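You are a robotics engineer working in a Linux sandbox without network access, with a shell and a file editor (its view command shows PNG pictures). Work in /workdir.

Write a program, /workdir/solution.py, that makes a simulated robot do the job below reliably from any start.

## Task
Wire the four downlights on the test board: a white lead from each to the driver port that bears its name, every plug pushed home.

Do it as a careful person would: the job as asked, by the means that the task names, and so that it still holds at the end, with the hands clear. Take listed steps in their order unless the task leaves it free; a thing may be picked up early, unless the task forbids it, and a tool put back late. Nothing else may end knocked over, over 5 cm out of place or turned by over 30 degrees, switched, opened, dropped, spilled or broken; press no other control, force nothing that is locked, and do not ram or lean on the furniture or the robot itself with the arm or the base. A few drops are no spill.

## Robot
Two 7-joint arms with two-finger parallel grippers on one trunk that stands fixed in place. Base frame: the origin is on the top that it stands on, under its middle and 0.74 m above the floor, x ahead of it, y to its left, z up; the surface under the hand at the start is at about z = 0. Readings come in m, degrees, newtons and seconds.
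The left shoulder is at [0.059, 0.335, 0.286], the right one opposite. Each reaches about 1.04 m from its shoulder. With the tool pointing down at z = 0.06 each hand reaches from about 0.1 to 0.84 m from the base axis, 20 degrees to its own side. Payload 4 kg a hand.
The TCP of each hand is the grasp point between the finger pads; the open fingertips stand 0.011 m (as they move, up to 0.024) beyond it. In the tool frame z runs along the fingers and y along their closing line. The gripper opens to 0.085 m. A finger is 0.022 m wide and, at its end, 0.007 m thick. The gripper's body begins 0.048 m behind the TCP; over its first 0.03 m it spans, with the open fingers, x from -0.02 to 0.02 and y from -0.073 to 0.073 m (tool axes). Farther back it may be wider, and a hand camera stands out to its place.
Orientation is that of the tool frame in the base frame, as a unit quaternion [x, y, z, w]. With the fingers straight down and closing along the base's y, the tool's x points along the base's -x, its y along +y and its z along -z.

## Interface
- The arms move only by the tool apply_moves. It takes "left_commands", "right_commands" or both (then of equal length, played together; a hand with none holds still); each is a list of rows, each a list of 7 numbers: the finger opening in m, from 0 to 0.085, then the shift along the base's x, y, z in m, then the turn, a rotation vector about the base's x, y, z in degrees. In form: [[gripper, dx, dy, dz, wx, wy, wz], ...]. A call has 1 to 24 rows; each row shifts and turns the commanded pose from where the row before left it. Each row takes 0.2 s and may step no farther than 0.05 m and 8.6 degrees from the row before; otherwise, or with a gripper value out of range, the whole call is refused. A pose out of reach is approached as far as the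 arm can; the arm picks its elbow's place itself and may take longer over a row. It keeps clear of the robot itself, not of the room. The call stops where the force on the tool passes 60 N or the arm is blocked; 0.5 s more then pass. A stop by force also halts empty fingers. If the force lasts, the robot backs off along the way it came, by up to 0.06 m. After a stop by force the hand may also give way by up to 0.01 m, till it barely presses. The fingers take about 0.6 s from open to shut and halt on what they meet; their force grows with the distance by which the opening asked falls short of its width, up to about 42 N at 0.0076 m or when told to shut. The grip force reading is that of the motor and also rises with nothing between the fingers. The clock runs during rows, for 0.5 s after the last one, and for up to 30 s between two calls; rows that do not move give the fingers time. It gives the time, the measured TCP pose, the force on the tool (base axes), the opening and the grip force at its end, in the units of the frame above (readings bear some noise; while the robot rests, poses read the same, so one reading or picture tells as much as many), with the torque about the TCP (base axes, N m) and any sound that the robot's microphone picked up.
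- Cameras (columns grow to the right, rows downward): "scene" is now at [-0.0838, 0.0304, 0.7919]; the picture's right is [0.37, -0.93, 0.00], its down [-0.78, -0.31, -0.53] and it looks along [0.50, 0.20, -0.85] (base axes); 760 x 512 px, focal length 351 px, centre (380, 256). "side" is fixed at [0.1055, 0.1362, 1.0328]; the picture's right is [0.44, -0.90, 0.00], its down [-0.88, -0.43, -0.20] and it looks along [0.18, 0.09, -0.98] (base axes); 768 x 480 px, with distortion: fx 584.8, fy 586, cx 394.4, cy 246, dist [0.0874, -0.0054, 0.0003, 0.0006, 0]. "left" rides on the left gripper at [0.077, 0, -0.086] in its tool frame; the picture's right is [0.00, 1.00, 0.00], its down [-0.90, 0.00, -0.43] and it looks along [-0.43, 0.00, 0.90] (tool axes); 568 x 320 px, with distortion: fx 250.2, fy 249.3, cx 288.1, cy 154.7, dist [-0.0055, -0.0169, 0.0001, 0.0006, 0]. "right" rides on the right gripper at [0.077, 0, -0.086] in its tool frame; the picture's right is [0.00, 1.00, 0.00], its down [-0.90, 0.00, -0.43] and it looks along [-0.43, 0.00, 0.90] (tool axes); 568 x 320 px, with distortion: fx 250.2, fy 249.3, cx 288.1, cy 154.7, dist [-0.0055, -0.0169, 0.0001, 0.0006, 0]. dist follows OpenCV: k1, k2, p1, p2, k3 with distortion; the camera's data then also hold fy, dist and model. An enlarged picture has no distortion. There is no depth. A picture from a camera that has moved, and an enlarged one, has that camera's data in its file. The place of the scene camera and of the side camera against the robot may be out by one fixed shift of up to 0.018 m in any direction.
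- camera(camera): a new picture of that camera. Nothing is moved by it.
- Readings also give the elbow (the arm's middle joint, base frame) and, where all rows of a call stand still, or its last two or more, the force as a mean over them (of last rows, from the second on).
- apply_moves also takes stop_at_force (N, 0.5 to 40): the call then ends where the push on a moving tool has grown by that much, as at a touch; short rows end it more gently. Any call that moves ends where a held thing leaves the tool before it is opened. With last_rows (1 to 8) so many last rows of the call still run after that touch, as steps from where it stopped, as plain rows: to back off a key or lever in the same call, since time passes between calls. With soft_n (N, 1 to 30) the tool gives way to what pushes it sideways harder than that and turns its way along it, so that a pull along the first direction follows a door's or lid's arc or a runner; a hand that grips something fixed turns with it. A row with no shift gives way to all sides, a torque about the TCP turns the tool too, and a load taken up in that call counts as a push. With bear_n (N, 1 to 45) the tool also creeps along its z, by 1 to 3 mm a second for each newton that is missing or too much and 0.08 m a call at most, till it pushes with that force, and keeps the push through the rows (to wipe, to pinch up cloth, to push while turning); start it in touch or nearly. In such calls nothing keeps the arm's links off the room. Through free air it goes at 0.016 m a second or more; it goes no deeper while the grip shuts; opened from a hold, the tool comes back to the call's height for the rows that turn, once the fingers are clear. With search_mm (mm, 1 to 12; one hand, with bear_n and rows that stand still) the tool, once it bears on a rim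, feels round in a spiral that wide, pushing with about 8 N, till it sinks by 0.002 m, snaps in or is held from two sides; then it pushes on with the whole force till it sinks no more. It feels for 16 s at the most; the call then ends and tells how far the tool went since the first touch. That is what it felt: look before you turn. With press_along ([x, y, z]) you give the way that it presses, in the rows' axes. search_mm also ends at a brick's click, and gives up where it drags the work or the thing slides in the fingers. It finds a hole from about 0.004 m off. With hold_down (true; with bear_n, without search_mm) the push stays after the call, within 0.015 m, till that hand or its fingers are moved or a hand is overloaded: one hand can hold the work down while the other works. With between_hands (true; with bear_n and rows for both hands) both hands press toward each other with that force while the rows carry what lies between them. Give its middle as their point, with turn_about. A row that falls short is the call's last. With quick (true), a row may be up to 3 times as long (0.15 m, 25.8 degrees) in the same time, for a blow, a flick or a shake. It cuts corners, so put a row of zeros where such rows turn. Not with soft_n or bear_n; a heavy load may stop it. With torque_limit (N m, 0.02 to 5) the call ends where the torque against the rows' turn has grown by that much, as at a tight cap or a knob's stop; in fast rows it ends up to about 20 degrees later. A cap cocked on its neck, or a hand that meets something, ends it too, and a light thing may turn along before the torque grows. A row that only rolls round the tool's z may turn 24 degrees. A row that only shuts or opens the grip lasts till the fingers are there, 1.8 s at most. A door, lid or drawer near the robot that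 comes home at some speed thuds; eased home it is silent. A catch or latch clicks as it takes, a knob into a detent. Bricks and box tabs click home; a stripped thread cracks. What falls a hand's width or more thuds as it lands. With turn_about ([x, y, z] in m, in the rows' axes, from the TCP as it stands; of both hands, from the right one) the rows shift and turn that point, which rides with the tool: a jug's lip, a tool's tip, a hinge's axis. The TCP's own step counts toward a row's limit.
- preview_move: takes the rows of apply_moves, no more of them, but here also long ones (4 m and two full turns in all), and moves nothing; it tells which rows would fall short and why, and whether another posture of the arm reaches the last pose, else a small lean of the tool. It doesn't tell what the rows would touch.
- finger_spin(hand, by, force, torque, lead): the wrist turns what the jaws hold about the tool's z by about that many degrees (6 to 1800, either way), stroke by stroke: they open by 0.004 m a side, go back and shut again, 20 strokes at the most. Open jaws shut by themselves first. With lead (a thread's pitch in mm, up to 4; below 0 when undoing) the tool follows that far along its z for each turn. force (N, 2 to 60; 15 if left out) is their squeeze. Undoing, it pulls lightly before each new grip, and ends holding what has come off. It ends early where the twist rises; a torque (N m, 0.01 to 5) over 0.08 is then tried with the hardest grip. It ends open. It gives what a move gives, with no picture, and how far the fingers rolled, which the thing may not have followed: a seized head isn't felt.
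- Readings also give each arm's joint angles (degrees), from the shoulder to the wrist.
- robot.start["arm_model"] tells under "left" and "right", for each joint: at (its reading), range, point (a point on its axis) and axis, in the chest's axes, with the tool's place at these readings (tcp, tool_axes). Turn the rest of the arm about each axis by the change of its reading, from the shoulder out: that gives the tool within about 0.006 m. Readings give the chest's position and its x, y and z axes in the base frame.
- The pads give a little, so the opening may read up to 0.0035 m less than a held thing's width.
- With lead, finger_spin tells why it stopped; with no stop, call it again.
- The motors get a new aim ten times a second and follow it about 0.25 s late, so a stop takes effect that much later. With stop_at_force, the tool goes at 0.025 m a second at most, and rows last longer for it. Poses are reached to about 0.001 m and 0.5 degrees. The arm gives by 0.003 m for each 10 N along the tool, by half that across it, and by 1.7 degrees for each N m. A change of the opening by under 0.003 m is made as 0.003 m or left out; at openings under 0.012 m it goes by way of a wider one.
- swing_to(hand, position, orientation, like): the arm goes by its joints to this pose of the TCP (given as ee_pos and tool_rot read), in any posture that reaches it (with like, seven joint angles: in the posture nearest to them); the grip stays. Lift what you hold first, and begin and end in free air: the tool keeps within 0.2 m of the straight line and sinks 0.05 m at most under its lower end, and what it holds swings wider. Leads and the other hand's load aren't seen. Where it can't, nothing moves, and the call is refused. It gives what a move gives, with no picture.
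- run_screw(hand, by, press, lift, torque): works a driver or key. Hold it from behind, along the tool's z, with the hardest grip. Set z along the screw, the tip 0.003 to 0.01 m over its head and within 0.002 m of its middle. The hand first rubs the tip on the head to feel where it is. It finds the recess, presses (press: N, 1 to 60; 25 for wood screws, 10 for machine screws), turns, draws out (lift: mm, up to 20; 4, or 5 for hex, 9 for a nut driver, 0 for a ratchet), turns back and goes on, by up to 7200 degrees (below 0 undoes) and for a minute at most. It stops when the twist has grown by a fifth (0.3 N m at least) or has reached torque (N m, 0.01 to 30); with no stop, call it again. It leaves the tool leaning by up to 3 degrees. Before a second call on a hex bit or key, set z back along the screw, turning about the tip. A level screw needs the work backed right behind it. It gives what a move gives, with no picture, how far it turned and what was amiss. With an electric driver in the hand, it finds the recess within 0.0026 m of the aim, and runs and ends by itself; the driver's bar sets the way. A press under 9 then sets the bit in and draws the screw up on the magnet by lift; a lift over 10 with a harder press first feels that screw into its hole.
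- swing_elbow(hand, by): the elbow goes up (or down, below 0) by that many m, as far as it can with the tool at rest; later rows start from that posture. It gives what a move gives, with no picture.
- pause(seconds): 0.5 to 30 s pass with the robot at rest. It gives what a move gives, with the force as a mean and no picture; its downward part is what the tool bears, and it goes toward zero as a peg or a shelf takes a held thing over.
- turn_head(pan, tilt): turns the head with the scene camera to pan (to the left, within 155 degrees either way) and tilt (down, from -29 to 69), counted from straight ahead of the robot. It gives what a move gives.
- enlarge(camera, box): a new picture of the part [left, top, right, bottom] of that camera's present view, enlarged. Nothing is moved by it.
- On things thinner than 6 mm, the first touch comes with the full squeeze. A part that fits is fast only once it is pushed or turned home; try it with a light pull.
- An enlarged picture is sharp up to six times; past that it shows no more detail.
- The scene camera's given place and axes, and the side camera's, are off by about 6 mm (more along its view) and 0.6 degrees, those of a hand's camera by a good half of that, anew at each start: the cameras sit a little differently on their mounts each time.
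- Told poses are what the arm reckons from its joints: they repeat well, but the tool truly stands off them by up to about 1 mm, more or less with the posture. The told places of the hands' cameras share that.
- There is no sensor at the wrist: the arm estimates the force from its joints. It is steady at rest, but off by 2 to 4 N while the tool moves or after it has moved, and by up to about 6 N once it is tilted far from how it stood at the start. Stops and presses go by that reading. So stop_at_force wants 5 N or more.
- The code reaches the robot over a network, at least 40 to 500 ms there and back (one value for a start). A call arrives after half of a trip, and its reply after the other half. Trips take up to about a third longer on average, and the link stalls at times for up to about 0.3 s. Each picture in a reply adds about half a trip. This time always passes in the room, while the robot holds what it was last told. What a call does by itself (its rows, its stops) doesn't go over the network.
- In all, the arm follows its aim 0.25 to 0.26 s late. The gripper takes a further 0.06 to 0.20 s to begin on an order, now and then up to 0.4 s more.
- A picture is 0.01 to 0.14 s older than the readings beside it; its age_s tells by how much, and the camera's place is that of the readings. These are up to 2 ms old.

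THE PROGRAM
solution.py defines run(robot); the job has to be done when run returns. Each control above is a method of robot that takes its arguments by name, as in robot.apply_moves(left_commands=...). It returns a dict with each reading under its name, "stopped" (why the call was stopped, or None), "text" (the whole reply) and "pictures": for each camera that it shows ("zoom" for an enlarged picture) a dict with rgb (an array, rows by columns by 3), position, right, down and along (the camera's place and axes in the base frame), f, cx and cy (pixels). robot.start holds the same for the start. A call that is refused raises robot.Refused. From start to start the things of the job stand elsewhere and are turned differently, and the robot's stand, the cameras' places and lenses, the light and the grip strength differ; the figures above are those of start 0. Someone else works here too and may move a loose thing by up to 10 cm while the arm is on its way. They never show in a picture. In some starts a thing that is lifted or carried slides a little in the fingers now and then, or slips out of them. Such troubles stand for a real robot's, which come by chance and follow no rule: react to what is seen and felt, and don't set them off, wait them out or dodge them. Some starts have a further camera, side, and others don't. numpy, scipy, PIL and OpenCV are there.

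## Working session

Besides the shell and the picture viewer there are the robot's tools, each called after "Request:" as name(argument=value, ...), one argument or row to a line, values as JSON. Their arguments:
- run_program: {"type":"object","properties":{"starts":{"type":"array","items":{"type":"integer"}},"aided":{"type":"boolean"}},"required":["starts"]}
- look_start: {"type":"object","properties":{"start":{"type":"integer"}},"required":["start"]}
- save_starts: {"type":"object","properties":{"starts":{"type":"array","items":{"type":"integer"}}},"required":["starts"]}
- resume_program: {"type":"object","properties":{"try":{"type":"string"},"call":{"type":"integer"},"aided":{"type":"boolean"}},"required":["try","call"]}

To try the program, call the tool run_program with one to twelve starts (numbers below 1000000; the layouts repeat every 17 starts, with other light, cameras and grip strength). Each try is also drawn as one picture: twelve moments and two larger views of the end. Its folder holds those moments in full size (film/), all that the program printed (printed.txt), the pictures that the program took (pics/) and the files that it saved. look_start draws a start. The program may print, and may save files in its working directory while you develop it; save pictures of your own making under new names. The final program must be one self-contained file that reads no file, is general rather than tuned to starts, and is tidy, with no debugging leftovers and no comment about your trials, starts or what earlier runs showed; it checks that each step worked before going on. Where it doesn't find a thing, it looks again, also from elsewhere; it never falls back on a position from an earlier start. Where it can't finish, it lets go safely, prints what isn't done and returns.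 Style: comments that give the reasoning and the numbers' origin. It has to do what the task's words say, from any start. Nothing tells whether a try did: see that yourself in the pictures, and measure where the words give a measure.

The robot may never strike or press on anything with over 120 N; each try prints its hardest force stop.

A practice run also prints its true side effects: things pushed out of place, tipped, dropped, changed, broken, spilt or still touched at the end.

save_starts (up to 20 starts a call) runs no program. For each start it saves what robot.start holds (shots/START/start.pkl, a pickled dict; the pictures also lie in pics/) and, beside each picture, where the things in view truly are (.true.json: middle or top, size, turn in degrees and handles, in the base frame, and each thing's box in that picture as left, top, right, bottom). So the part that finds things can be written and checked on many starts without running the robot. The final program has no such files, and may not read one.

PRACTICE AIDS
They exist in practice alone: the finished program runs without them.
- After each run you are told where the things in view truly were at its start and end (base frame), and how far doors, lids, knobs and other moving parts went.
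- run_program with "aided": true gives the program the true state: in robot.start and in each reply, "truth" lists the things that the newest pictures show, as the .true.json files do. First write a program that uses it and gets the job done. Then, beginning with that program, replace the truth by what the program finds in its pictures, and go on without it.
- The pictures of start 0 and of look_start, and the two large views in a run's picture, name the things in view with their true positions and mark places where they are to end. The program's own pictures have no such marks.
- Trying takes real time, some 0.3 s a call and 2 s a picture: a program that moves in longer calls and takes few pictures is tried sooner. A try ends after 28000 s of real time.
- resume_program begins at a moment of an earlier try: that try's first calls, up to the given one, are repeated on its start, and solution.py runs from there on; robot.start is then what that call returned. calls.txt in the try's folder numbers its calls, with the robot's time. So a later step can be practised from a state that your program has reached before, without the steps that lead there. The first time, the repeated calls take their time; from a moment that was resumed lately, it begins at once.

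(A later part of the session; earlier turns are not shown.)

```bash
cd /workdir; cat src/e_plug.py; cat dev.py; cat lg.py; cat tmp/stub.py; cat tmp/exp_steps.py; cat tmp/exp_free.py
```

```text
# ---------------------------------------------------------------------------------- the plugs

# Plug frame: the middle of the square body, x toward the pin.
HALF_WIDTH, HALF_LENGTH = 0.0065, 0.014
PIN_TIP, TAIL = 0.024, -0.024   # ends of the pin and of the strain relief
CHAMFER = 0.002
LEAD_LENGTH = 0.512             # between the two plugs' middles, laid straight


def rod(x0, r0, x1, r1):
    return np.array([(x, r * np.cos(t), r * np.sin(t))
                     for x, r in ((x0, r0), (x1, r1)) for t in np.arange(12) * np.pi / 6])


def chamfered_body():
    half = np.array([HALF_LENGTH, HALF_WIDTH, HALF_WIDTH])
    return np.vstack([corners(-h, h) for h in half - CHAMFER * (1 - np.eye(3))])


BODY, RELIEF = chamfered_body(), rod(-HALF_LENGTH, 0.004, TAIL, 0.003)
PIN, STUB = rod(HALF_LENGTH, 0.003, PIN_TIP, 0.003), rod(TAIL, 0.003, TAIL - 0.01, 0.003)


class Plug:
    def __init__(self, at, axes):
        self.at, self.axes = np.asarray(at, float), axes
        self.lead = None               # number of its lead, once that is known
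        self.cords = np.zeros((0, 3))  # points on the other cords about it
        self.trouble = 0               # how often work on it has come to nothing

    @classmethod
    def lying(cls, at, heading):
        return cls(at, turn(Z, heading))

    @property
    def pin(self):
        return self.axes[:, 0]

    def place(self, points):
        return self.at + points @ self.axes.T

    def moved(self, change):
        """Shifted and turned in its own axes (metres, radians)."""
        return Plug(self.place(change[:3]), self.axes @ Rotation.from_rotvec(change[3:]).as_matrix())

    def update(self, seen):
        self.at, self.axes, self.cords = seen.at, seen.axes, seen.cords

    def cloud(self):
        """Points on its surface, to keep the hand off it."""
        sides = (-HALF_WIDTH, HALF_WIDTH)
        edges = itertools.product(np.linspace(-HALF_LENGTH, HALF_LENGTH, 5), sides, sides)
        return self.place(np.array([*edges, (PIN_TIP, 0, 0), (TAIL, 0, 0)]))


def apart(plug, other):
    return np.linalg.norm(plug.at - other.at)


def outline(view, plug):
    """Points (plug frame) on the outline of the black parts, and its outward normals there.

    The pin mirrors its surroundings and the cord is white, so neither gives an edge to rely on.
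    """
    pixels = [view.project(plug.place(part)).astype(np.float32) for part in (BODY, RELIEF, PIN, STUB)]
    hulls = [cv2.convexHull(p) for p in pixels]
    spacing = 0.001 * view.scale(plug.at)
    points, normals = [], []
    for k, part in enumerate((BODY, RELIEF)):
        ring = cv2.convexHull(pixels[k], returnPoints=False)[:, 0]
        for i, j in zip(ring, np.roll(ring, -1)):
            a, b = pixels[k][i], pixels[k][j]
            count = int(np.linalg.norm(b - a) / spacing + 0.3)
            for t in (np.arange(count) + 0.5) / max(count, 1):
                uv = tuple(map(float, a + t * (b - a)))
                if all(cv2.pointPolygonTest(hull, uv, True) < -0.5 * spacing
                       for other, hull in enumerate(hulls) if other != k):
                    normal = unit([b[1] - a[1], a[0] - b[0]])
                    points.append(part[i] + t * (part[j] - part[i]))
                    normals.append(normal * np.sign(normal @ (a - pixels[k].mean(0))))
    return np.array(points).reshape(-1, 3), np.array(normals).reshape(-1, 2)


def edges_near(view, plug, reach, free):
    """Looks across the outline, within `reach`, for the step from black to the background.

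    Gives the outline points in sight, their normals, the steps' pixels, and which steps are clear.
    """
    points, normals = outline(view, plug)
    uv, scale = view.project(plug.place(points)), view.scale(plug.at)
    sight = map_coordinates(free, uv.T[::-1], order=0) > 0
    points, normals, uv = points[sight], normals[sight], uv[sight]
    step = max(0.5, 0.00012 * scale)
    across = np.arange(-int(reach * scale / step) - 4, int(reach * scale / step) + 5) * step
    line = uv[:, None] + across[:, None] * normals[:, None]
    red = map_coordinates(view.rgb[..., 0], line.transpose(2, 0, 1)[::-1], order=1, mode="nearest")
    inside = (red[:, :-6] + red[:, 1:-5] + red[:, 2:-4]) / 3
    outside = (red[:, 6:] + red[:, 5:-1] + red[:, 4:-2]) / 3
    # Roots weigh a step in shadow and one in full light about alike.
    rise = np.sqrt(outside) - np.sqrt(inside)
    across = across[3:-3]
    weighed = rise * (1 - 0.5 * (across / across[-1]) ** 2)
    rows, peak = np.arange(len(uv)), weighed[:, 1:-1].argmax(1) + 1
    before, top, after = (rise[rows, peak + k] for k in (-1, 0, 1))
    fine = np.clip((after - before) / np.maximum(2 * (2 * top - before - after), 1e-6), -1, 1)
    found = uv + (across[peak] + fine * step)[:, None] * normals
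    return points, normals, found, top > 0.06 * np.sqrt(outside[rows, peak] + 1)


def fit_plug(views, guess, doubt, margin=0.003):
    """Moves a guessed plug until its outline lies on the edges in all views.

    `doubt` is how far the guess may be out along and about its own axes (metres, radians).
    Gives the plug and the share of the outline in sight that has an edge on it.
    """
    change, share = np.zeros(6), 0.0
    masks = [view.clear(margin) for view in views]
    for reach in (0.005, 0.004, 0.003, 0.002, 0.0015, 0.001):
        plug = guess.moved(change)
        edges = [edges_near(view, plug, reach, free) for view, free in zip(views, masks)]
        clear = np.concatenate([edge[3] for edge in edges])
        if clear.sum() < 10:
            return plug, 0.0

        def gaps(x):
            moved = guess.moved(x)
            return np.concatenate([((view.project(moved.place(points)) - found) * normals).sum(1)
                                   / view.scale(plug.at)
                                   for view, (points, normals, found, _) in zip(views, edges)])

        for _ in range(3):
            gap = gaps(change)
            slope = np.stack([(gaps(change + 1e-5 * e) - gap) / 1e-5 for e in np.eye(6)], 1)
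            # Edges are good to about 0.5 mm; those far off the outline belong to something else.
            weight = clear / (1 + (gap / (0.3 * reach)) ** 2) / 0.0005 ** 2
            change = change - np.linalg.solve(slope.T * weight @ slope + np.diag(doubt ** -2.0),
                                              slope.T * weight @ gap + change / doubt ** 2)
        share = np.mean(clear & (np.abs(gaps(change)) < 0.0008))
    return guess.moved(change), share


def cord_map(rgb, step):
    """How much each pixel stands out as part of a thin white line. Wood is darkest in blue."""
    blue = cv2.GaussianBlur(np.log(rgb[..., 2] + 8), (0, 0), 0.0005 / step)
    return cv2.morphologyEx(blue, cv2.MORPH_TOPHAT, disc(0.008 / step))


def cord_behind(views, plug):
    """How clearly a cord leaves the plug's tail, over 4 to 14 mm behind it."""
    step, scores = 0.0005, []
    flat = turn(Z, bearing(plug.pin))
    for view in views:
        rgb, seen = view.sample(grid(plug.at + (TAIL - 0.009) * plug.pin, (0.030, 0.030), step, flat))
        if seen[20:41, 24:37].all():
            scores.append(np.percentile(cord_map(rgb, step)[20:41, 24:37].max(1), 30))
    return np.mean(scores) if scores else 0.0


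def black_at(view, points):
    """Which points of a 1 mm grid look black like a plug, in patches at least 9 mm wide."""
    rgb, seen = view.sample(points)
    red, _, blue = cv2.split(cv2.GaussianBlur(rgb, (0, 0), 0.8) + 4)
    # Wood stays brown in shadow and in knots, so brown counts as bright.
    tint = red / blue
    # Taking out what is thin and bright mends a plug with a cord across it; filling in what is
    # dark and under 44 mm wide gives the background.
    level = cv2.morphologyEx(red * tint, cv2.MORPH_OPEN, disc(6))
    around = cv2.morphologyEx(level, cv2.MORPH_CLOSE, disc(44))
    black = (level < 0.56 * around) & (tint > 0.75) & (tint < 1.75) & seen  # labels are bluer
    return cv2.morphologyEx(black.astype(np.uint8), cv2.MORPH_OPEN, disc(9))


def dark_spots(view):
    """Rays to black patches of the size of a plug's body (360 square mm) or of up to three."""
    ahead = view.ray(view.size / 2)
    points = grid(view.at + ahead * (HALF_WIDTH - view.at[2]) / ahead[2], (0.6, 0.7), 0.001)
    return [unit(at_cell(points, *cell) - view.at)
            for pixels, cell, _ in blobs(black_at(view, points)) if 180 < len(pixels) < 2000]


def guess_plugs(views, board, seated):
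    """Places of what may be loose plugs, those on the bare table first.

    A plug is where rays of two views meet, no lower than what lies under it and not far above.
    `seated` are the places of the plugs in sockets.
    """
    spots = [(view.at, ray) for view in views for ray in dark_spots(view)
             if all(np.linalg.norm(np.cross(at - view.at, ray)) > 0.012 for at in seated)]
    meetings = []
    for (a, ray_a), (b, ray_b) in itertools.combinations(spots, 2):
        if np.linalg.norm(a - b) > 0.03:
            (s, t), *_ = np.linalg.lstsq(np.stack([ray_a, -ray_b], 1), b - a, rcond=None)
            p, q = a + s * ray_a, b + t * ray_b
            if np.linalg.norm(p - q) < 0.005 and board.height(p, -0.005) - 0.002 < p[2] < 0.1:
                meetings.append((p + q) / 2)
    guesses = []
    for at in sorted(meetings, key=lambda meeting: abs(meeting[2] - HALF_WIDTH)):
        guess = np.median([other for other in meetings if np.linalg.norm(other - at) < 0.008], 0)
        if all(np.linalg.norm(guess - other) > 0.008 for other in guesses):
            guesses.append(guess)
    return guesses


def covered(view, points, plugs):
    """Which points of a grid the bodies of those plugs hide."""
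    mask = np.zeros(view.rgb.shape[:2], np.uint8)
    for plug in plugs:
        cv2.fillConvexPoly(mask, cv2.convexHull(view.project(plug.place(BODY)).astype(np.int32)), 1)
    return cv2.remap(mask, view.project(points).astype(np.float32), None, cv2.INTER_NEAREST) > 0


def likely_poses(view, near, others):
    """Up to three level poses near a point that lay a body on black which the `others` leave."""
    points = grid(near, (0.11, 0.11), 0.001)
    black = (black_at(view, points) & ~covered(view, points, others)).astype(np.float32)
    within = np.linalg.norm(points - near, axis=2) < 0.03
    patch, rated = grid(np.zeros(3), (0.04, 0.04), 0.001), []
    for heading in range(0, 180, 10):
        # Black round the body counts against it; that draws it to one side where two plugs touch.
        beyond = (np.abs(patch @ turn(Z, heading)) - [HALF_LENGTH, HALF_WIDTH, 1]).max(2)
        body, rim = beyond < 0, (beyond > 0) & (beyond < 0.005)
        score = cv2.filter2D(black, -1, body / body.sum() - 0.4 * rim / rim.sum()) * within
        cell = np.unravel_index(score.argmax(), score.shape)
        rated.append((score[cell], heading, points[cell]))
    poses = []
    for score, heading, at in sorted(rated, reverse=True):
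        pose = Plug.lying(at, heading)
        if score > 0.45 and all(apart(pose, p) > 0.008 or abs(pose.pin @ p.pin) < 0.85 for p in poses):
            poses.append(pose)
    return poses[:3]


def blackness(view, plug):
    """The share of the plug's body that looks black."""
    points = grid(plug.at, (0.08, 0.08), 0.001)
    return black_at(view, points)[covered(view, points, [plug])].mean()


def find_plug(views, near, others):
    """A plug near that point in close views that isn't one of the `others`, or None.

    It may be either way round and may lean on something, so the fit starts from several poses.
    """
    doubt = np.array([0.004, 0.004, 0.004, 0.15, 0.2, 0.25])
    poses = likely_poses(views[1], near, others)
    for pitches in ((0,), (30, -30), (60, -60)):
        fits = [fit_plug(views, Plug(pose.at, pose.axes @ turn(Y, pitch) @ turn(Z, flip)), doubt)
                for pose in poses for pitch in pitches for flip in (0, 180)]
        for plug, _ in sorted(fits, key=lambda fit: -fit[1] - 0.3 * cord_behind(views, fit[0]))[:1]:
            plug, share = fit_plug(views, plug, doubt)
            if (share > 0.6 and all(apart(plug, other) > 0.011 for other in others)
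                    and max(blackness(view, plug) for view in views) > 0.6):
                return plug
    return None


def follow(gone, found):
    """Pairs plugs that have left their places with those found in new ones, where it's clear."""
    if not gone or not found:
        return
    # Most plugs barely move, so one long way is likelier than several short ones: hence the root.
    cost = np.sqrt([[apart(a, b) + 0.02 * np.linalg.norm(a.pin - b.pin) for b in found] for a in gone])
    best = linear_sum_assignment(cost)
    for i, j in zip(*best):
        without = cost.copy()
        without[i, j] = 9
        if without[linear_sum_assignment(without)].sum() > cost[best].sum() + 0.06:
            yield gone[i], found[j]


def pairings(plugs, may_pair):
    """Yields each way to split the plugs into allowed pairs, as a set of pairs."""
    if not plugs:
        yield set()
    for k, other in enumerate(plugs[1:], 1):
        if may_pair(plugs[0], other):
            for rest in pairings(plugs[1:k] + plugs[k + 1:], may_pair):
                yield rest | {(plugs[0], other)}


def cord_pieces(views, starts, headings):
    """Straight pieces of cord in the air, 5 cm long, as starts and headings; the clearest first.

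    Each start is tried with each of its headings. A piece has to show as a white line in all views.
    """
    maps = []
    for view in views:
        lines = cord_map(view.rgb, 0.8 / view.scale(starts.mean(0)))
        maps.append((view, cv2.GaussianBlur(np.clip(lines / 0.2, 0.05, 1), (0, 0), 1.5), view.clear(0.003)))

    def whiteness(points):
        total = count = 0
        for view, lines, free in maps:
            cells = np.moveaxis(view.project(points), -1, 0)[::-1]
            seen = map_coordinates(free, cells, order=0)
            total = total + seen * np.log(map_coordinates(lines, cells, order=1, mode="nearest"))
            count = count + seen
        # What lies in the table's plane is the wood's grain.
        return np.exp(total / np.maximum(count, 1)) * (count >= 4) * (points[..., 2] > 0.01)

    likely = whiteness(starts) > 0.35
    starts, headings = starts[likely], headings[likely]
    along = np.linspace(0, 0.05, 11)[:, None] * headings[:, :, None]
    score = whiteness(starts[:, None, None] + along).mean(2)
    pieces = []
    for _, i, j in sorted(zip(score[score > 0.72], *np.nonzero(score > 0.72)), reverse=True):
        if all(np.linalg.norm(starts[i] - start) > 0.02 for start, _ in pieces):
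            pieces.append((starts[i], headings[i, j]))
    return pieces
"""debug wrapper"""
import sys,time,functools,pickle,traceback
sys.path.insert(0,'/workdir')
import numpy as np, core
np.set_printoptions(precision=4,suppress=True,linewidth=200)
LOG=open('log.txt','w',buffering=1)
def log(*a): print(*a,file=LOG)
def pl(p): return f'({p.at[0]:.4f} {p.at[1]:.4f} {p.at[2]:.4f} h{core.bearing(p.pin):.0f} p{np.degrees(np.arcsin(p.pin[2])):.1f} r{np.degrees(np.arcsin(p.axes[2,1])):.0f})'
def fmt(x):
    if isinstance(x,core.Plug): return pl(x)
    if isinstance(x,core.Grasp): return f'G(t{x.tilt} c{x.camera} l{x.lean} f{x.forward} u{x.lift})'
    if isinstance(x,core.View): return f'V{x.n}'
    if isinstance(x,np.ndarray): return str(x) if x.size<7 else f'a{x.shape}'
    if isinstance(x,(list,tuple)): return '['+' '.join(map(fmt,x))+']' if len(x)<9 else f'list{len(x)}'
    if isinstance(x,dict): return f'dict{len(x)}'
    if isinstance(x,float): return f'{x:.4g}'
    return str(x)
class Spy:
    def __init__(s,r): s._r=r; s.start=r.start; s.Refused=r.Refused; s.n=0; s.truth=[]; s.clock=0
    def __getattr__(s,name):
        f=getattr(s._r,name)
        def call(**kw):
            s.n+=1
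            r=f(**kw)
            if 'truth' in r and r.get('pictures'): s.truth=[(t['centre'],t['tilt']) for t in r['truth'] if t['name']=='lead plug']
            if 'clock' in r:
                s.clock=r['clock']
                extra=[l for l in r['text'].split('\n') if not l.startswith(('left_','right_','chest','head','clock')) and 'joints allow' not in l and not l.startswith('stops so far')]
                o={k:v for k,v in kw.items() if k not in('left_commands','right_commands','like','orientation','position','hand')}
                log('      #',s.n,r['clock'],name[:5],len(kw.get('left_commands',[])),o or '',r['left_ee_pos'],'F',r['left_contact_force'],'o',r['left_opening'],'q',[round(v) for v in r['left_joint angles']],*extra)
                if extra: log('    ! #',s.n,' '.join(extra).replace('the left tool went since the first touch','went').replace('; the commanded pose is now the measured one','').replace(' (left hand)','').replace('it sank and bears again, or is held from two sides','sank'),'z',r['left_ee_pos'][2])
            return r
        return call
SPY=None; VIEWS=[]
_vi=core.View.__init__
def vi(self,picture,*a):
    _vi(self,picture,*a); self.n=SPY.n
    VIEWS.append((SPY.n,{k:v for k,v in picture.items() if k!='rgb'},a,SPY.truth,hash_of(picture['rgb'])))
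def hash_of(rgb): return int(np.asarray(rgb,np.int64).sum())
core.View.__init__=vi
depth=[0]; SHARE=[0]
_fit=core.fit_plug
def fit(*a,**k):
    r=_fit(*a,**k); r[0].share=r[1]; return r
core.fit_plug=fit
def near_truth(c):
    if not SPY.truth: return ''
    t=min(SPY.truth,key=lambda t:np.linalg.norm(t[0]-c)); return f'true-est {((t[0]-c)*1000).round(1)} tilt {t[1]}'
def short(p): return f'[{p.lead if p.lead is not None else "?"}]{p.at[0]:.3f},{p.at[1]:.3f}'+(f',{p.at[2]:.3f}' if p.at[2]>0.01 else '')+f' h{core.bearing(p.pin):.0f}'
def trace(cls,name):
    f=getattr(cls,name)
    @functools.wraps(f)
    def g(self,*a,**k):
        n0=SPY.n
        big=name in('tug','move_plug','plug_in','pick','lean_over','shove','reseat','free_arm','haul')
        if big: log('>' if name not in('pick','lean_over') else '  >',name,fmt(a[1:] if name in('pick','lean_over') else a[:1] if name=='reseat' else [] if name=='free_arm' else a),'@',n0,SPY.clock)
        try: r=f(self,*a,**k)
        except core.Failed as e:
            if not hasattr(e,'told'): e.told=1; log('FAILED',name,e,'@',SPY.n)
            raise
        if name=='survey':
            log('  survey @',n0,SPY.n,len(self.loose),'of',8-len(self.seated),'|',' '.join(('*' if p in r else '')+short(p) for p in sorted(self.loose,key=lambda p:p.at[1])))
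        elif name=='in_hand':
            at,ax=self.arm.pose; log('  in_hand',((r.at-a[0].at)@a[0].axes*1000).round(1),f'share {getattr(r,"share",0):.2f}' if r is not a[0] else 'NOT SEEN',near_truth(at+ax@r.at),'@',SPY.n)
        elif name=='inspect':
            log('    inspect',a[0].round(3),'->',' & '.join(pl(q)+f' {q.share:.2f} '+near_truth(q.at) for q in r) or 'None','@',SPY.n)
        elif name=='gap_under': log('  gap',a[0],None if r is None else round(r*1000,1),near_truth(self.home_pose(a[0]).at),'@',SPY.n)
        elif name=='find_board': log('  board',self.board.at,self.board.yaw,self.mate,self.arm.mount_error)
        elif name=='cords_at_arm': log('  pieces',len(r),[a.round(3).tolist() for a,h in r[:2]],'@',SPY.n)
        elif name=='pair_up': log('  pairs',sum(p.lead is not None for p in self.loose),'of',len(self.loose),'@',SPY.n)
        elif name=='between_fingers': log('    between',((r.at-a[0].at)@a[0].axes*1000).round(1),f'{r.share:.2f}',near_truth(r.at),'@',SPY.n)
        elif name=='tug': log('  paired',[(p.lead,round(float(core.apart(p,q)),3)) for p in self.scene.loose for q in self.scene.loose if id(p)<id(q) and p.lead is not None and p.lead==q.lead])
        return r
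    setattr(cls,name,g)
for cls in (core.Job,core.Scene):
    for n in ('find_board','survey','inspect','refresh','pick','move_plug','in_hand','plug_in','tug','gap_under','secure','step','carry','insert','lean_over','take','cords_at_arm','pair_up','between_fingers','shove','reseat','free_arm','close_at','haul'):
        if hasattr(cls,n): trace(cls,n)
def run(robot,body=None):
    global SPY
    SPY=Spy(robot); t=time.time()
    try: (body or core.run)(SPY)
    except Exception:
        log(traceback.format_exc()); print(traceback.format_exc()[-300:])
    pickle.dump(VIEWS,open('views.pkl','wb'))
    log('real',round(time.time()-t),'calls',SPY.n)
def resumed(robot,run,seated=(),start=0):
    """a Job in the middle of an earlier try"""
    import re
    s=pickle.load(open(f'/workdir/shots/{start%17}/start.pkl','rb'))
    try: s['pictures']=pickle.load(open(f'/workdir/shots/{start}/start.pkl','rb'))['pictures']
    except Exception: pass
    s.update({k:v for k,v in robot.pause(seconds=0.5).items() if k.startswith(('left_','right_'))}); robot.start=s
    m=re.search(r'board \[(.*?)\] (\S+) (\{.*\}) \[(.*)\]',open(f'/workdir/runs/{run}/log.txt').read())
    job=core.Job(robot); sc=job.scene
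    sc.board=core.Board(*map(float,m[1].split()),float(m[2])); sc.mate=eval(m[3]); sc.board_surface=sc.board.surface()
    job.arm.mount_error=np.array(list(map(float,m[4].split())))
    log('  board',sc.board.at,sc.board.yaw,sc.mate,job.arm.mount_error)
    for k in seated:
        sc.seated[k]=sc.home_pose(k); sc.seated[k].lead=100+min(k,sc.mate[k])
    return job
FR=[]
def observer(robot):
    from scipy.spatial.transform import Rotation
    R=core.tool_axes(90,88)
    robot.swing_to(hand='right',position=[0.27,-0.17,0.17],orientation=Rotation.from_matrix(R).as_quat().tolist())
def snap(robot,name=''):
    import cv2
    im=robot.enlarge(camera='right',box=[134,0,434,169])['pictures']['zoom']['rgb']
    im=cv2.resize(np.ascontiguousarray(im[...,::-1]),(426,240),interpolation=cv2.INTER_AREA); cv2.putText(im,name,(3,14),0,0.5,(0,255,255),1)
    FR.append(im); f=FR+[im*0]*(-len(FR)%3)
    cv2.imwrite('obs.png',np.vstack([np.hstack(f[i:i+3]) for i in range(0,len(f),3)]))
"""compact log: lg.py run [from_call [to_call]]"""
import sys,re
L=[l.rstrip() for l in open(f'/workdir/runs/{sys.argv[1]}/log.txt') if not l.startswith('      #')]
lo=int(sys.argv[2]) if len(sys.argv)>2 else 0; hi=int(sys.argv[3]) if len(sys.argv)>3 else 1e9
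def P(m): return f'({float(m[1]):.3f},{float(m[2]):.3f}'+(f',{float(m[3]):.3f}' if float(m[3])>0.0095 else '')+f' h{m[4]}'+(f' p{float(m[5]):.0f}' if abs(float(m[5]))>5 else '')+')'
out=[];cur='';n=0
for l in L:
    m=re.search(r'(?:@|! #) (\d+)',l); n=int(m[1]) if m else n
    if not lo<=n<=hi: continue
    l=re.sub(r'\((\S+) (\S+) (\S+) h(\S+) p(\S+) r\S+?\)',P,l)
    if l.startswith('> tug'): out.append(cur); cur='TUG'; continue
    if l.startswith('>'):
        if cur!='TUG' and not cur.endswith('LEAN') and ' |S' in cur:
            k=cur.rfind(' PICK'); k=k if k>cur.rfind(' |S') else len(cur)
            out.append(cur[:k]); cur=cur[k:]
        cur+=re.sub(r' G\(t45 c1 l0 f0.001 u0.0005\)','',re.sub(r' @ (\d+) .*',r' @\1',l[1:])).replace('move_plug','mv').replace('plug_in','IN').replace('[','').replace(']','')
    elif l.startswith('  > pick'):
        if ' |S' in cur: cur+=' PICK'
        else: cur+=' '+l.split('G(')[1].split(')')[0].replace(' f0 ',' ').replace(' l0','').replace(' u0.001','')
    elif l.startswith('  > lean'): cur+=' LEAN'
    elif l.startswith('  survey'):
        a,b=l.split('|'); t=a.split()
        cur+=f' |S{int(t[3])-int(t[2])}'+(f' ONLY {t[4]}/{t[6]}' if t[4]!=t[6] else '')+''.join(' *'+x for x in re.findall(r'\*(\S+ \S+)',b))
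    elif l.startswith('    inspect'):
        if l.rstrip().split(' @')[0].endswith('None'): cur+=' x'
    elif l.startswith('  paired'): cur+=' '+l.strip().replace('paired ','P')
    elif l.startswith('  in_hand'):
        v=[list(map(float,x.split())) for x in re.findall(r'\[(.*?)\]',l)]; t=re.search(r'tilt (\d+)',l)
        if 'NOT' in l or abs(v[0][0])>5.5 or any(abs(x)>2.5 for y in v[1:] for x in y) or t and 6<int(t[1])<80: cur+=' HAND'+re.sub(r'\s+',' ',l[9:]).replace('share 0.00 ','')
    elif l.startswith('  gap'): t=l.split(); cur+=f' gap{t[2]}'
    elif l.startswith('    !'):
        l=l[8:].replace('left hand out of reach, approached as far as the arm can','REACH').replace('heard: ','').replace('stopped in row 5: sank','').replace('the force on the tool changed by as much as was asked; the commanded pose now lies on the row\'s line, as far along as the tool got','FORCE')
        cur+=' snap' if re.match(r'\d+ (went: \[.*?\] )?snap\s+z',l) else ' {'+l+'}'
    elif l.startswith('  board'): pass
    elif l.startswith('  pairs'):
        t=l.split()
        if t[1]!=t[3]: cur+=f' known{t[1]}/{t[3]}'
    elif l.startswith('    between'):
        v=[list(map(float,x.split())) for x in re.findall(r'\[(.*?)\]',l)]
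        if abs(v[0][0])>3 or any(abs(x)>3 for y in v[1:] for x in y): cur+=f' btw{v[0][0]}'+(f'/err{v[1]}' if len(v)>1 and max(map(abs,v[1]))>3 else '')
    else: cur+=' <'+l.strip()+'>'
out.append(cur)
last=None;k=0
for o in out:
    if o and (len(sys.argv)>2 or any(k in o for k in('FAILED','{','ONLY',' x','P[]','HAND','TUG','reseat','haul','shove','err','Trace'))):
        key=re.sub(r'[-0-9.]+','',o)
        if key!=last or 'FAILED' not in o: print(o[:520])
        last=key
import sys
sys.path.insert(0,'/workdir')
import dev
def run(robot): dev.run(robot)
import sys,os
sys.path.insert(0,'/workdir')
import dev,core,numpy as np
from core import *
S=int(os.getcwd().split('start')[-1])
RUN,SEATED,N=PLAN[S]
def body(robot):
    job=dev.resumed(robot,RUN,SEATED,S); arm,scene=job.arm,job.scene
    if N<0: return dev.log(job.secure(-N))
    for k in range(N):
        try:
            job.let_go(); scene.survey(); len(scene.seated)<8 and job.step()
        except Failed as f: pass
    job.let_go(); scene.survey()
def run(robot): dev.run(robot,body)
import sys,os
sys.path.insert(0,'/workdir')
import dev,core,numpy as np
from core import *
S=int(os.getcwd().split('start')[-1])
def body(robot):
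    job=dev.resumed(robot,PLAN[S],range(8),S); arm,scene=job.arm,job.scene; board=scene.board
    dev.observer(robot); dev.snap(robot,'before')
    h=arm.grip
    def k(*a,**kw):
        r=h(*a,**kw); dev.log('grip',a,arm.opening,arm.pose[0]); dev.snap(robot,'grip'); return r
    arm.grip=k
    for n in range(4):
        p=scene.cords_at_arm(); dev.log('pieces',[(a.round(3),h.round(2)) for a,h in p])
        if not p: break
        try: job.free_arm(p)
        except Failed: pass
        job.let_go(); dev.snap(robot,f'after {n}')
def run(robot): dev.run(robot,body)
```

```bash
cd /workdir; python lg.py 032_start65 400 | cut -c1-600; cat tmp/v3.py; cat tmp/low.py; ls runs/032_start65
```

```text
 gap-0.0 |S16 *[17]0.396,0.183 h-57
 mv (0.395,0.183 h-57) (0.393,0.181 h-90) @425 t0 c1 LEAN IN (0.393,0.179 h-90) 5 @439 snap gap-0.2 |S0 <pieces 13 [[0.096, 0.28, 0.027], [0.124, 0.321, 0.015]] @ 465>
 free_arm  @465 {468 stopped in row 9: FORCE z 0.0317} |S0 <pieces 11 [[0.125, 0.342, 0.02], [0.094, 0.278, 0.015]] @ 484>
 free_arm  @484 {489 stopped in row 19: FORCE z 0.1284} |S0 <pieces 13 [[0.125, 0.333, 0.017], [0.092, 0.277, 0.017]] @ 507>
 free_arm  @507 |S0 <pieces 12 [[0.125, 0.34, 0.02], [0.096, 0.28, 0.022]] @ 533>
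 free_arm  @533 |S0 <pieces 10 [[0.125, 0.34, 0.02], [0.094, 0.278, 0.017]] @ 558>
 free_arm  @558 <FAILED free_arm a cord that lies against the arm is out of reach @ 558> |S0 <pieces 11 [[0.125, 0.34, 0.02], [0.094, 0.278, 0.017]] @ 570>
 free_arm  @570 <FAILED free_arm a cord that lies against the arm is out of reach @ 570> |S0 <pieces 11 [[0.125, 0.34, 0.02], [0.094, 0.278, 0.017]] @ 582> gap0.1 gap-0.3 gap0.0 gap-0.3 gap-0.6 gap-0.0 gap-0.1 gap0.2 <real 1859 calls 614>
"""v3.py run n1 n2 ... : the views with those call numbers (nearest earlier), 3 across"""
import sys; sys.path.insert(0,'/workdir/tmp')
from rp import *
V,b=load(sys.argv[1])
ims=[]
for n in sys.argv[2:]:
    v=between(V,0,int(n))[-1]; im=cv2.resize(draw(v,[]),None,fx=0.75,fy=0.75,interpolation=cv2.INTER_AREA); cv2.putText(im,str(v.n),(3,14),0,0.5,(0,255,255),1); ims.append(im)
sheet(ims,3)
import sys,time; sys.path.insert(0,'/workdir/tmp')
from rp import *
from core import *
class R: pass
def one(run):
    out=[]
    V,b=load(run); n=int(run.split('start')[1])
    r=R(); r.start=pickle.load(open(f'/workdir/shots/{n%17}/start.pkl','rb'))
    job=Job(r); sc=job.scene; sc.board=b; sc.board_surface=b.surface()
    for k in range(8): sc.seated[k]=sc.home_pose(k)
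    for k,e in re.findall(r'pieces (\d+) .* @ (\d+)',open(f'/workdir/runs/{run}/log.txt').read()):
        vs=between(V,0,int(e))[-6:]
        job.arm.views=lambda *a,vs=vs: vs
        t=time.time(); P=sc.cords_at_arm(); t1=time.time()-t
        if not P: out.append(f'{run} {e} was {k} none'); continue
        w=job.way_forward(P)
        out.append(f'{run} {e} was {k} now {len(P)} {P[0][0].round(3)} {None if w is None else (w[1][0].round(3).tolist(),w[1][1][:,2].round(2).tolist())} {t1:.1f} {time.time()-t:.1f}')
    return '\n'.join(out)
from multiprocessing import Pool
with Pool(4) as p:
    for o in p.map(one,sys.argv[1:]): print(o)
calls.txt
film
film.png
log.txt
pics
printed.txt
solution.py
views.pkl
```

```bash
cd /workdir; python lg.py 032_start71 440 | cut -c1-900; grep -n "# 4[78][0-9] " runs/032_start71/log.txt | cut -c1-220 | head -30
```

```text
 LEAN btw3.1 IN (0.392,0.228 h-90) 5 @449 snap gap-0.2 |S0 <pieces 15 [[0.094, 0.392, 0.162], [0.082, 0.398, 0.145]] @ 475>
 free_arm  @475 {488 stopped in row 2: the force on the tool passed its limit at 63 N (the readings are from after the stop) z 0.2061} |S0 {489 stopped: the force on the tool passed its limit at 68 N (the readings are from after the stop) z 0.2231} {490 stopped: the force on the tool passed its limit at 66 N (the readings are from after the stop) z 0.2438} {491 stopped in row 7: the arm was blocked z 0.2447} <pieces 0 [] @ 500> gap0.1 gap0.6 gap2.6 gap-0.0 gap-0.1 gap1.4 gap-0.1 gap-0.1 gap0.1 gap0.1 |S0 <pieces 0 
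426:      # 470 894.0 apply 7  [0.1834, 0.3599, 0.3195] F [0.6, 3.4, 0.4] o 0.0851 q [-6, -6, 12, 115, -2, 95, -7]
427:      # 472 896.8 apply 7  [0.1738, 0.4129, 0.3069] F [1.3, 3.7, 1.7] o 0.0851 q [-23, 4, 29, 114, -6, 97, -6]
428:      # 474 900.1 apply 10  [0.1563, 0.3348, 0.3276] F [0.1, 2.7, 0.0] o 0.0851 q [0, -18, 1, 119, 1, 94, 1]
431:      # 476 909.4 swing 0  [0.1418, 0.4205, 0.2958] F [0.7, 2.9, 0.2] o 0.0851 q [-14, 0, 5, 120, 11, 93, -68]
432:      # 477 910.9 apply 3  [0.1408, 0.42, 0.2257] F [-1.3, 3.1, 0.2] o 0.0297 q [-14, 7, 6, 128, 11, 78, -71]
433:      # 478 914.7 apply 9 {'stop_at_force': 10} [0.1014, 0.4207, 0.1689] F [-0.2, 2.7, 1.1] o 0.03 q [-16, 12, 7, 140, 14, 62, -72]
434:      # 479 916.4 apply 2  [0.1014, 0.4207, 0.1688] F [-0.3, 2.8, 1.3] o 0.0025 q [-16, 12, 7, 140, 14, 62, -72]
435:      # 480 932.8 apply 24 {'stop_at_force': 8} [0.3618, 0.4205, 0.0596] F [-1.7, 3.2, 1.2] o 0.0025 q [-7, 62, 4, 81, 5, 92, -72]
436:      # 481 933.8 apply 1 {'stop_at_force': 8} [0.3616, 0.4203, 0.0594] F [-1.8, 3.4, 1.4] o 0.0025 q [-7, 62, 4, 81, 5, 92, -72]
437:      # 482 939.6 pause 0 {'seconds': 5} [0.3616, 0.4203, 0.0594] F [-1.6, 3.3, 1.4] o 0.0025 q [-7, 62, 4, 81, 5, 92, -72]
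438:      # 483 945.1 apply 5 {'stop_at_force': 8} [0.3378, 0.4204, 0.1677] F [-2.7, 3.9, 0.2] o 0.0025 q [-9, 48, 1, 86, 8, 100, -64]
439:      # 484 946.7 apply 2  [0.3378, 0.4204, 0.1674] F [-2.9, 4.0, 0.1] o 0.0305 q [-9, 48, 1, 86, 8, 100, -64]
440:      # 485 949.0 apply 4 {'stop_at_force': 8} [0.3615, 0.4197, 0.1846] F [-5.8, 2.7, -1.4] o 0.0305 q [-8, 49, 2, 80, 7, 105, -64]
441:      # 486 950.5 apply 2  [0.3618, 0.4196, 0.1842] F [-5.1, 3.2, -1.1] o 0.0252 q [-8, 50, 2, 80, 8, 106, -64]
442:      # 487 952.1 apply 4  [0.3784, 0.4176, 0.1972] F [-39.0, -6.1, -22.9] o 0.0252 q [-7, 51, 2, 74, 8, 111, -63]
443:      # 488 954.7 apply 3  [0.3666, 0.4173, 0.2061] F [-18.2, 0.1, -12.8] o 0.0255 q [-17, 52, -19, 76, 16, 114, -75] stopped in row 2 (left hand): the force on the tool passed its limit at 63 N (the readings are fro
444:    ! # 488 stopped in row 2: the force on the tool passed its limit at 63 N (the readings are from after the stop) z 0.2061
446:      # 489 957.1 swing 0  [0.3365, 0.3795, 0.2231] F [-13.7, 13.5, -14.3] o 0.0249 q [-6, 44, -14, 87, 16, 108, -59] stopped (left hand): the force on the tool passed its limit at 68 N (the readings are from after t
447:    ! # 489 stopped: the force on the tool passed its limit at 68 N (the readings are from after the stop) z 0.2231
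```

```bash
cd /workdir; python tmp/v3.py 032_start65 457 459 461 463 465 484 554 556 558; cat tmp/rp.py
```

```text
"""replay helper: rp.load(run) -> dict call no -> View (with .truth, .file)"""
import sys,glob,pickle,re,numpy as np,cv2
sys.path.insert(0,'/workdir')
import core
np.set_printoptions(precision=4,suppress=True,linewidth=200)
def pl(p): return f'({p.at[0]:.4f} {p.at[1]:.4f} {p.at[2]:.4f} h{core.bearing(p.pin):.0f} p{np.degrees(np.arcsin(p.pin[2])):.1f} r{np.degrees(np.arcsin(p.axes[2,1])):.0f})'
def load(run):
    d=f'/workdir/runs/{run}'
    V=pickle.load(open(d+'/views.pkl','rb'))
    by={}
    for f in sorted(glob.glob(d+'/pics/*_zoom.png')):
        im=cv2.imread(f)[...,::-1]; by[int(im.astype(np.int64).sum())]=(f,im)
    out={}
    mount=V[-1][2][1]
    for n,pic,a,truth,h in V:
        if h not in by: continue
        v=core.View(dict(pic,rgb=by[h][1]),a[0],mount); v.n=n; v.truth=truth; v.file=by[h][0]; out[n]=v
    m=re.search(r'board \[(.*?)\] (\S+)',open(d+'/log.txt').read())
    board=core.Board(*map(float,m[1].split()),float(m[2])) if m else None
    return out,board
def between(V,a,b): return [v for n,v in V.items() if a<n<=b]
def draw(v,plugs,k=1):
    im=cv2.resize(np.ascontiguousarray(v.rgb[...,::-1]).astype(np.uint8),None,fx=k,fy=k,interpolation=cv2.INTER_CUBIC)
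    for p in plugs:
        pts,_=core.outline(v,p)
        for uv in v.project(p.place(pts)): cv2.circle(im,tuple(((uv+0.5)*k-0.5).round().astype(int)),1,(0,255,0),-1)
        cv2.circle(im,tuple(((v.project(p.place(core.PIN_TIP*core.X))+0.5)*k).round().astype(int)),2,(0,0,255),-1)
    return im
def sheet(ims,cols,out='/workdir/tmp/m.png'):
    H=max(i.shape[0] for i in ims);W=max(i.shape[1] for i in ims)
    M=np.zeros(((len(ims)+cols-1)//cols*H,cols*W,3),np.uint8)
    for k,i in enumerate(ims): M[k//cols*H:k//cols*H+i.shape[0],k%cols*W:k%cols*W+i.shape[1]]=i
    cv2.imwrite(out,M)
```

View /workdir/tmp/m.png

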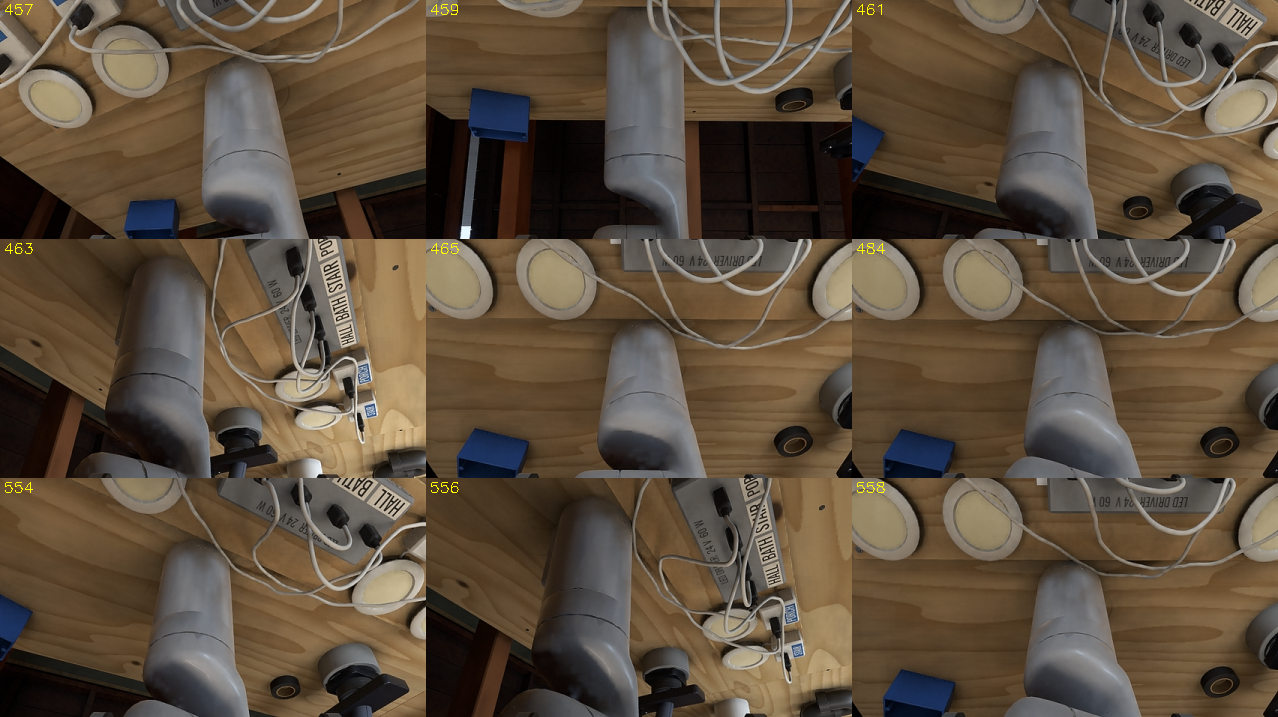

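```bash
cd /workdir; grep -E "^      # (46[6-9]|47[0-2]|48[5-9]|49[0-4]|50[89]|51[0-9]|53[4-9]|54[0-4]) " runs/032_start65/log.txt | cut -c7-170
```

```text
# 466 925.3 swing 0  [0.0965, 0.207, 0.2501] F [-1.5, 1.3, 1.2] o 0.0851 q [74, 8, 0, 121, 0, 86, -140]
# 467 927.3 apply 6  [0.0955, 0.2068, 0.0844] F [-2.4, 1.0, -1.0] o 0.0303 q [74, 32, 0, 133, 1, 50, -141]
# 468 931.2 apply 9 {'stop_at_force': 10} [0.0848, 0.2433, 0.0317] F [-4.4, 0.2, 1.8] o 0.0303 q [74, 42, 0, 140, 0, 33, -141] stopped in row 9 (left hand): the for
# 469 932.6 apply 2  [0.0853, 0.2423, 0.0312] F [-1.8, 1.3, 0.2] o 0.0252 q [75, 42, 0, 140, 1, 33, -141]
# 470 934.3 apply 4  [0.0913, 0.2207, 0.0637] F [-1.6, -0.6, -0.8] o 0.0252 q [75, 36, 0, 136, 0, 44, -141]
# 471 936.5 apply 7  [0.091, 0.221, 0.2494] F [-1.2, 0.7, -0.5] o 0.0252 q [74, 7, 0, 123, 0, 85, -140]
# 472 945.1 swing 0  [0.1738, 0.2561, 0.3063] F [-2.5, 1.3, -0.6] o 0.0252 q [50, 4, 2, 114, 7, 97, 11]
# 485 982.8 swing 0  [0.1602, 0.3751, 0.2505] F [0.6, -0.7, 2.7] o 0.0851 q [-91, 27, -12, 127, -16, 88, 105]
# 486 984.6 apply 5  [0.16, 0.3762, 0.1164] F [0.6, -0.7, 4.7] o 0.0296 q [-89, 50, -10, 129, -14, 64, 111]
# 487 988.5 apply 8 {'stop_at_force': 10} [0.1705, 0.3139, 0.0881] F [0.4, 0.7, 5.0] o 0.0296 q [-87, 57, -13, 139, -18, 47, 113]
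# 488 990.0 apply 2  [0.1705, 0.314, 0.088] F [0.5, 0.8, 4.9] o 0.0019 q [-87, 57, -13, 139, -18, 47, 113]
# 489 995.2 apply 24 {'stop_at_force': 8} [0.2401, 0.3139, 0.1284] F [-2.1, 0.5, -0.3] o 0.0019 q [-2, 40, 7, 114, -10, 77, -17] stopped in row 19 (left hand): the 
# 490 996.9 apply 2  [0.2402, 0.3138, 0.1291] F [1.0, -0.4, 2.7] o 0.03 q [-3, 40, 7, 114, -10, 77, -16]
# 491 999.1 apply 5 {'stop_at_force': 8} [0.2623, 0.3207, 0.1485] F [-0.2, -0.8, 1.6] o 0.03 q [-3, 39, 8, 109, -10, 83, -17]
# 492 1000.6 apply 2  [0.2621, 0.3206, 0.1484] F [-0.3, -0.7, 1.5] o 0.0252 q [-3, 39, 8, 109, -10, 83, -17]
# 493 1002.2 apply 4  [0.292, 0.3296, 0.1733] F [-0.1, 0.2, 2.9] o 0.0252 q [-4, 39, 8, 102, -9, 90, -17]
# 494 1003.8 apply 4  [0.2919, 0.3295, 0.2507] F [-0.4, -0.4, 0.6] o 0.0252 q [-3, 31, 8, 98, -8, 101, -19]
# 508 1039.8 swing 0  [0.1256, 0.1877, 0.25] F [-1.9, 0.7, -0.5] o 0.0847 q [74, 12, 4, 116, 2, 87, -158]
# 509 1041.7 apply 5  [0.1257, 0.1882, 0.1189] F [-2.2, 0.7, -1.0] o 0.0303 q [74, 28, 5, 127, 1, 60, -158]
# 510 1045.5 apply 9 {'stop_at_force': 10} [0.1153, 0.2266, 0.0618] F [-0.3, 0.2, -0.4] o 0.0303 q [74, 36, 6, 136, 1, 43, -157]
# 511 1047.3 apply 2  [0.1154, 0.2265, 0.0619] F [-0.2, 0.3, -0.4] o 0.0 q [74, 36, 6, 136, 1, 43, -157]
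# 512 1063.4 apply 24 {'stop_at_force': 8} [0.3273, 0.2266, 0.0655] F [0.2, 1.0, 2.8] o 0.0 q [16, 58, 8, 88, -14, 89, -87]
# 513 1064.4 apply 1 {'stop_at_force': 8} [0.3273, 0.2266, 0.0657] F [0.3, 1.0, 2.9] o 0.0 q [16, 58, 8, 89, -14, 89, -87]
# 514 1070.2 pause 0 {'seconds': 5} [0.3273, 0.2266, 0.0657] F [0.2, 1.0, 2.8] o 0.0 q [16, 58, 8, 89, -14, 89, -87]
# 515 1074.7 apply 5 {'stop_at_force': 8} [0.3092, 0.2266, 0.1471] F [-0.4, 1.4, 1.9] o 0.0 q [16, 48, 8, 92, -12, 95, -86]
# 516 1076.3 apply 2  [0.3093, 0.2265, 0.1469] F [-0.5, 1.5, 1.9] o 0.03 q [16, 48, 8, 92, -12, 95, -86]
# 517 1078.5 apply 5 {'stop_at_force': 8} [0.3337, 0.2266, 0.164] F [-1.0, 0.1, 2.2] o 0.03 q [16, 49, 8, 87, -12, 100, -87]
# 518 1080.0 apply 2  [0.3337, 0.2266, 0.164] F [-1.0, 0.0, 2.2] o 0.0248 q [16, 49, 8, 87, -12, 100, -87]
# 519 1081.6 apply 4  [0.3668, 0.2262, 0.1871] F [1.0, -0.6, 0.0] o 0.0248 q [15, 50, 9, 78, -12, 108, -88]
# 534 1120.5 swing 0  [0.129, 0.1879, 0.2499] F [-1.6, 1.6, -0.7] o 0.0851 q [94, 12, 29, 117, 0, 87, -157]
# 535 1122.4 apply 5  [0.1292, 0.1884, 0.1229] F [-2.3, -0.5, -0.3] o 0.03 q [89, 29, 26, 127, -6, 61, -151]
# 536 1126.2 apply 8 {'stop_at_force': 10} [0.1185, 0.2274, 0.0658] F [-1.6, -0.1, 0.6] o 0.03 q [86, 36, 23, 136, -9, 45, -147]
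# 537 1127.6 apply 2  [0.1185, 0.2273, 0.0658] F [-1.6, -0.1, 0.5] o 0.0 q [86, 36, 23, 136, -9, 45, -147]
# 538 1143.2 apply 24 {'stop_at_force': 8} [0.3239, 0.2268, 0.0673] F [0.7, -0.8, 1.5] o 0.0 q [24, 59, 21, 90, -20, 91, -80]
# 539 1149.0 pause 0 {'seconds': 5} [0.324, 0.2268, 0.0673] F [0.8, -0.7, 1.5] o 0.0 q [24, 59, 21, 90, -20, 91, -80]
# 540 1153.3 apply 5 {'stop_at_force': 8} [0.3067, 0.2273, 0.1458] F [0.8, -0.8, 1.1] o 0.0 q [27, 50, 26, 94, -19, 97, -86]
# 541 1154.9 apply 2  [0.3067, 0.2269, 0.1455] F [-0.5, -0.9, 0.7] o 0.03 q [27, 50, 26, 94, -19, 97, -86]
# 542 1157.1 apply 5 {'stop_at_force': 8} [0.3305, 0.2269, 0.1633] F [0.0, -0.4, 1.2] o 0.03 q [26, 50, 26, 88, -18, 102, -87]
# 543 1158.5 apply 2  [0.3304, 0.2269, 0.1633] F [-0.1, -0.3, 1.1] o 0.0248 q [26, 50, 26, 88, -18, 102, -87]
# 544 1160.1 apply 4  [0.3638, 0.2267, 0.1852] F [0.8, -0.8, 1.2] o 0.0248 q [24, 51, 26, 80, -18, 109, -88]
```

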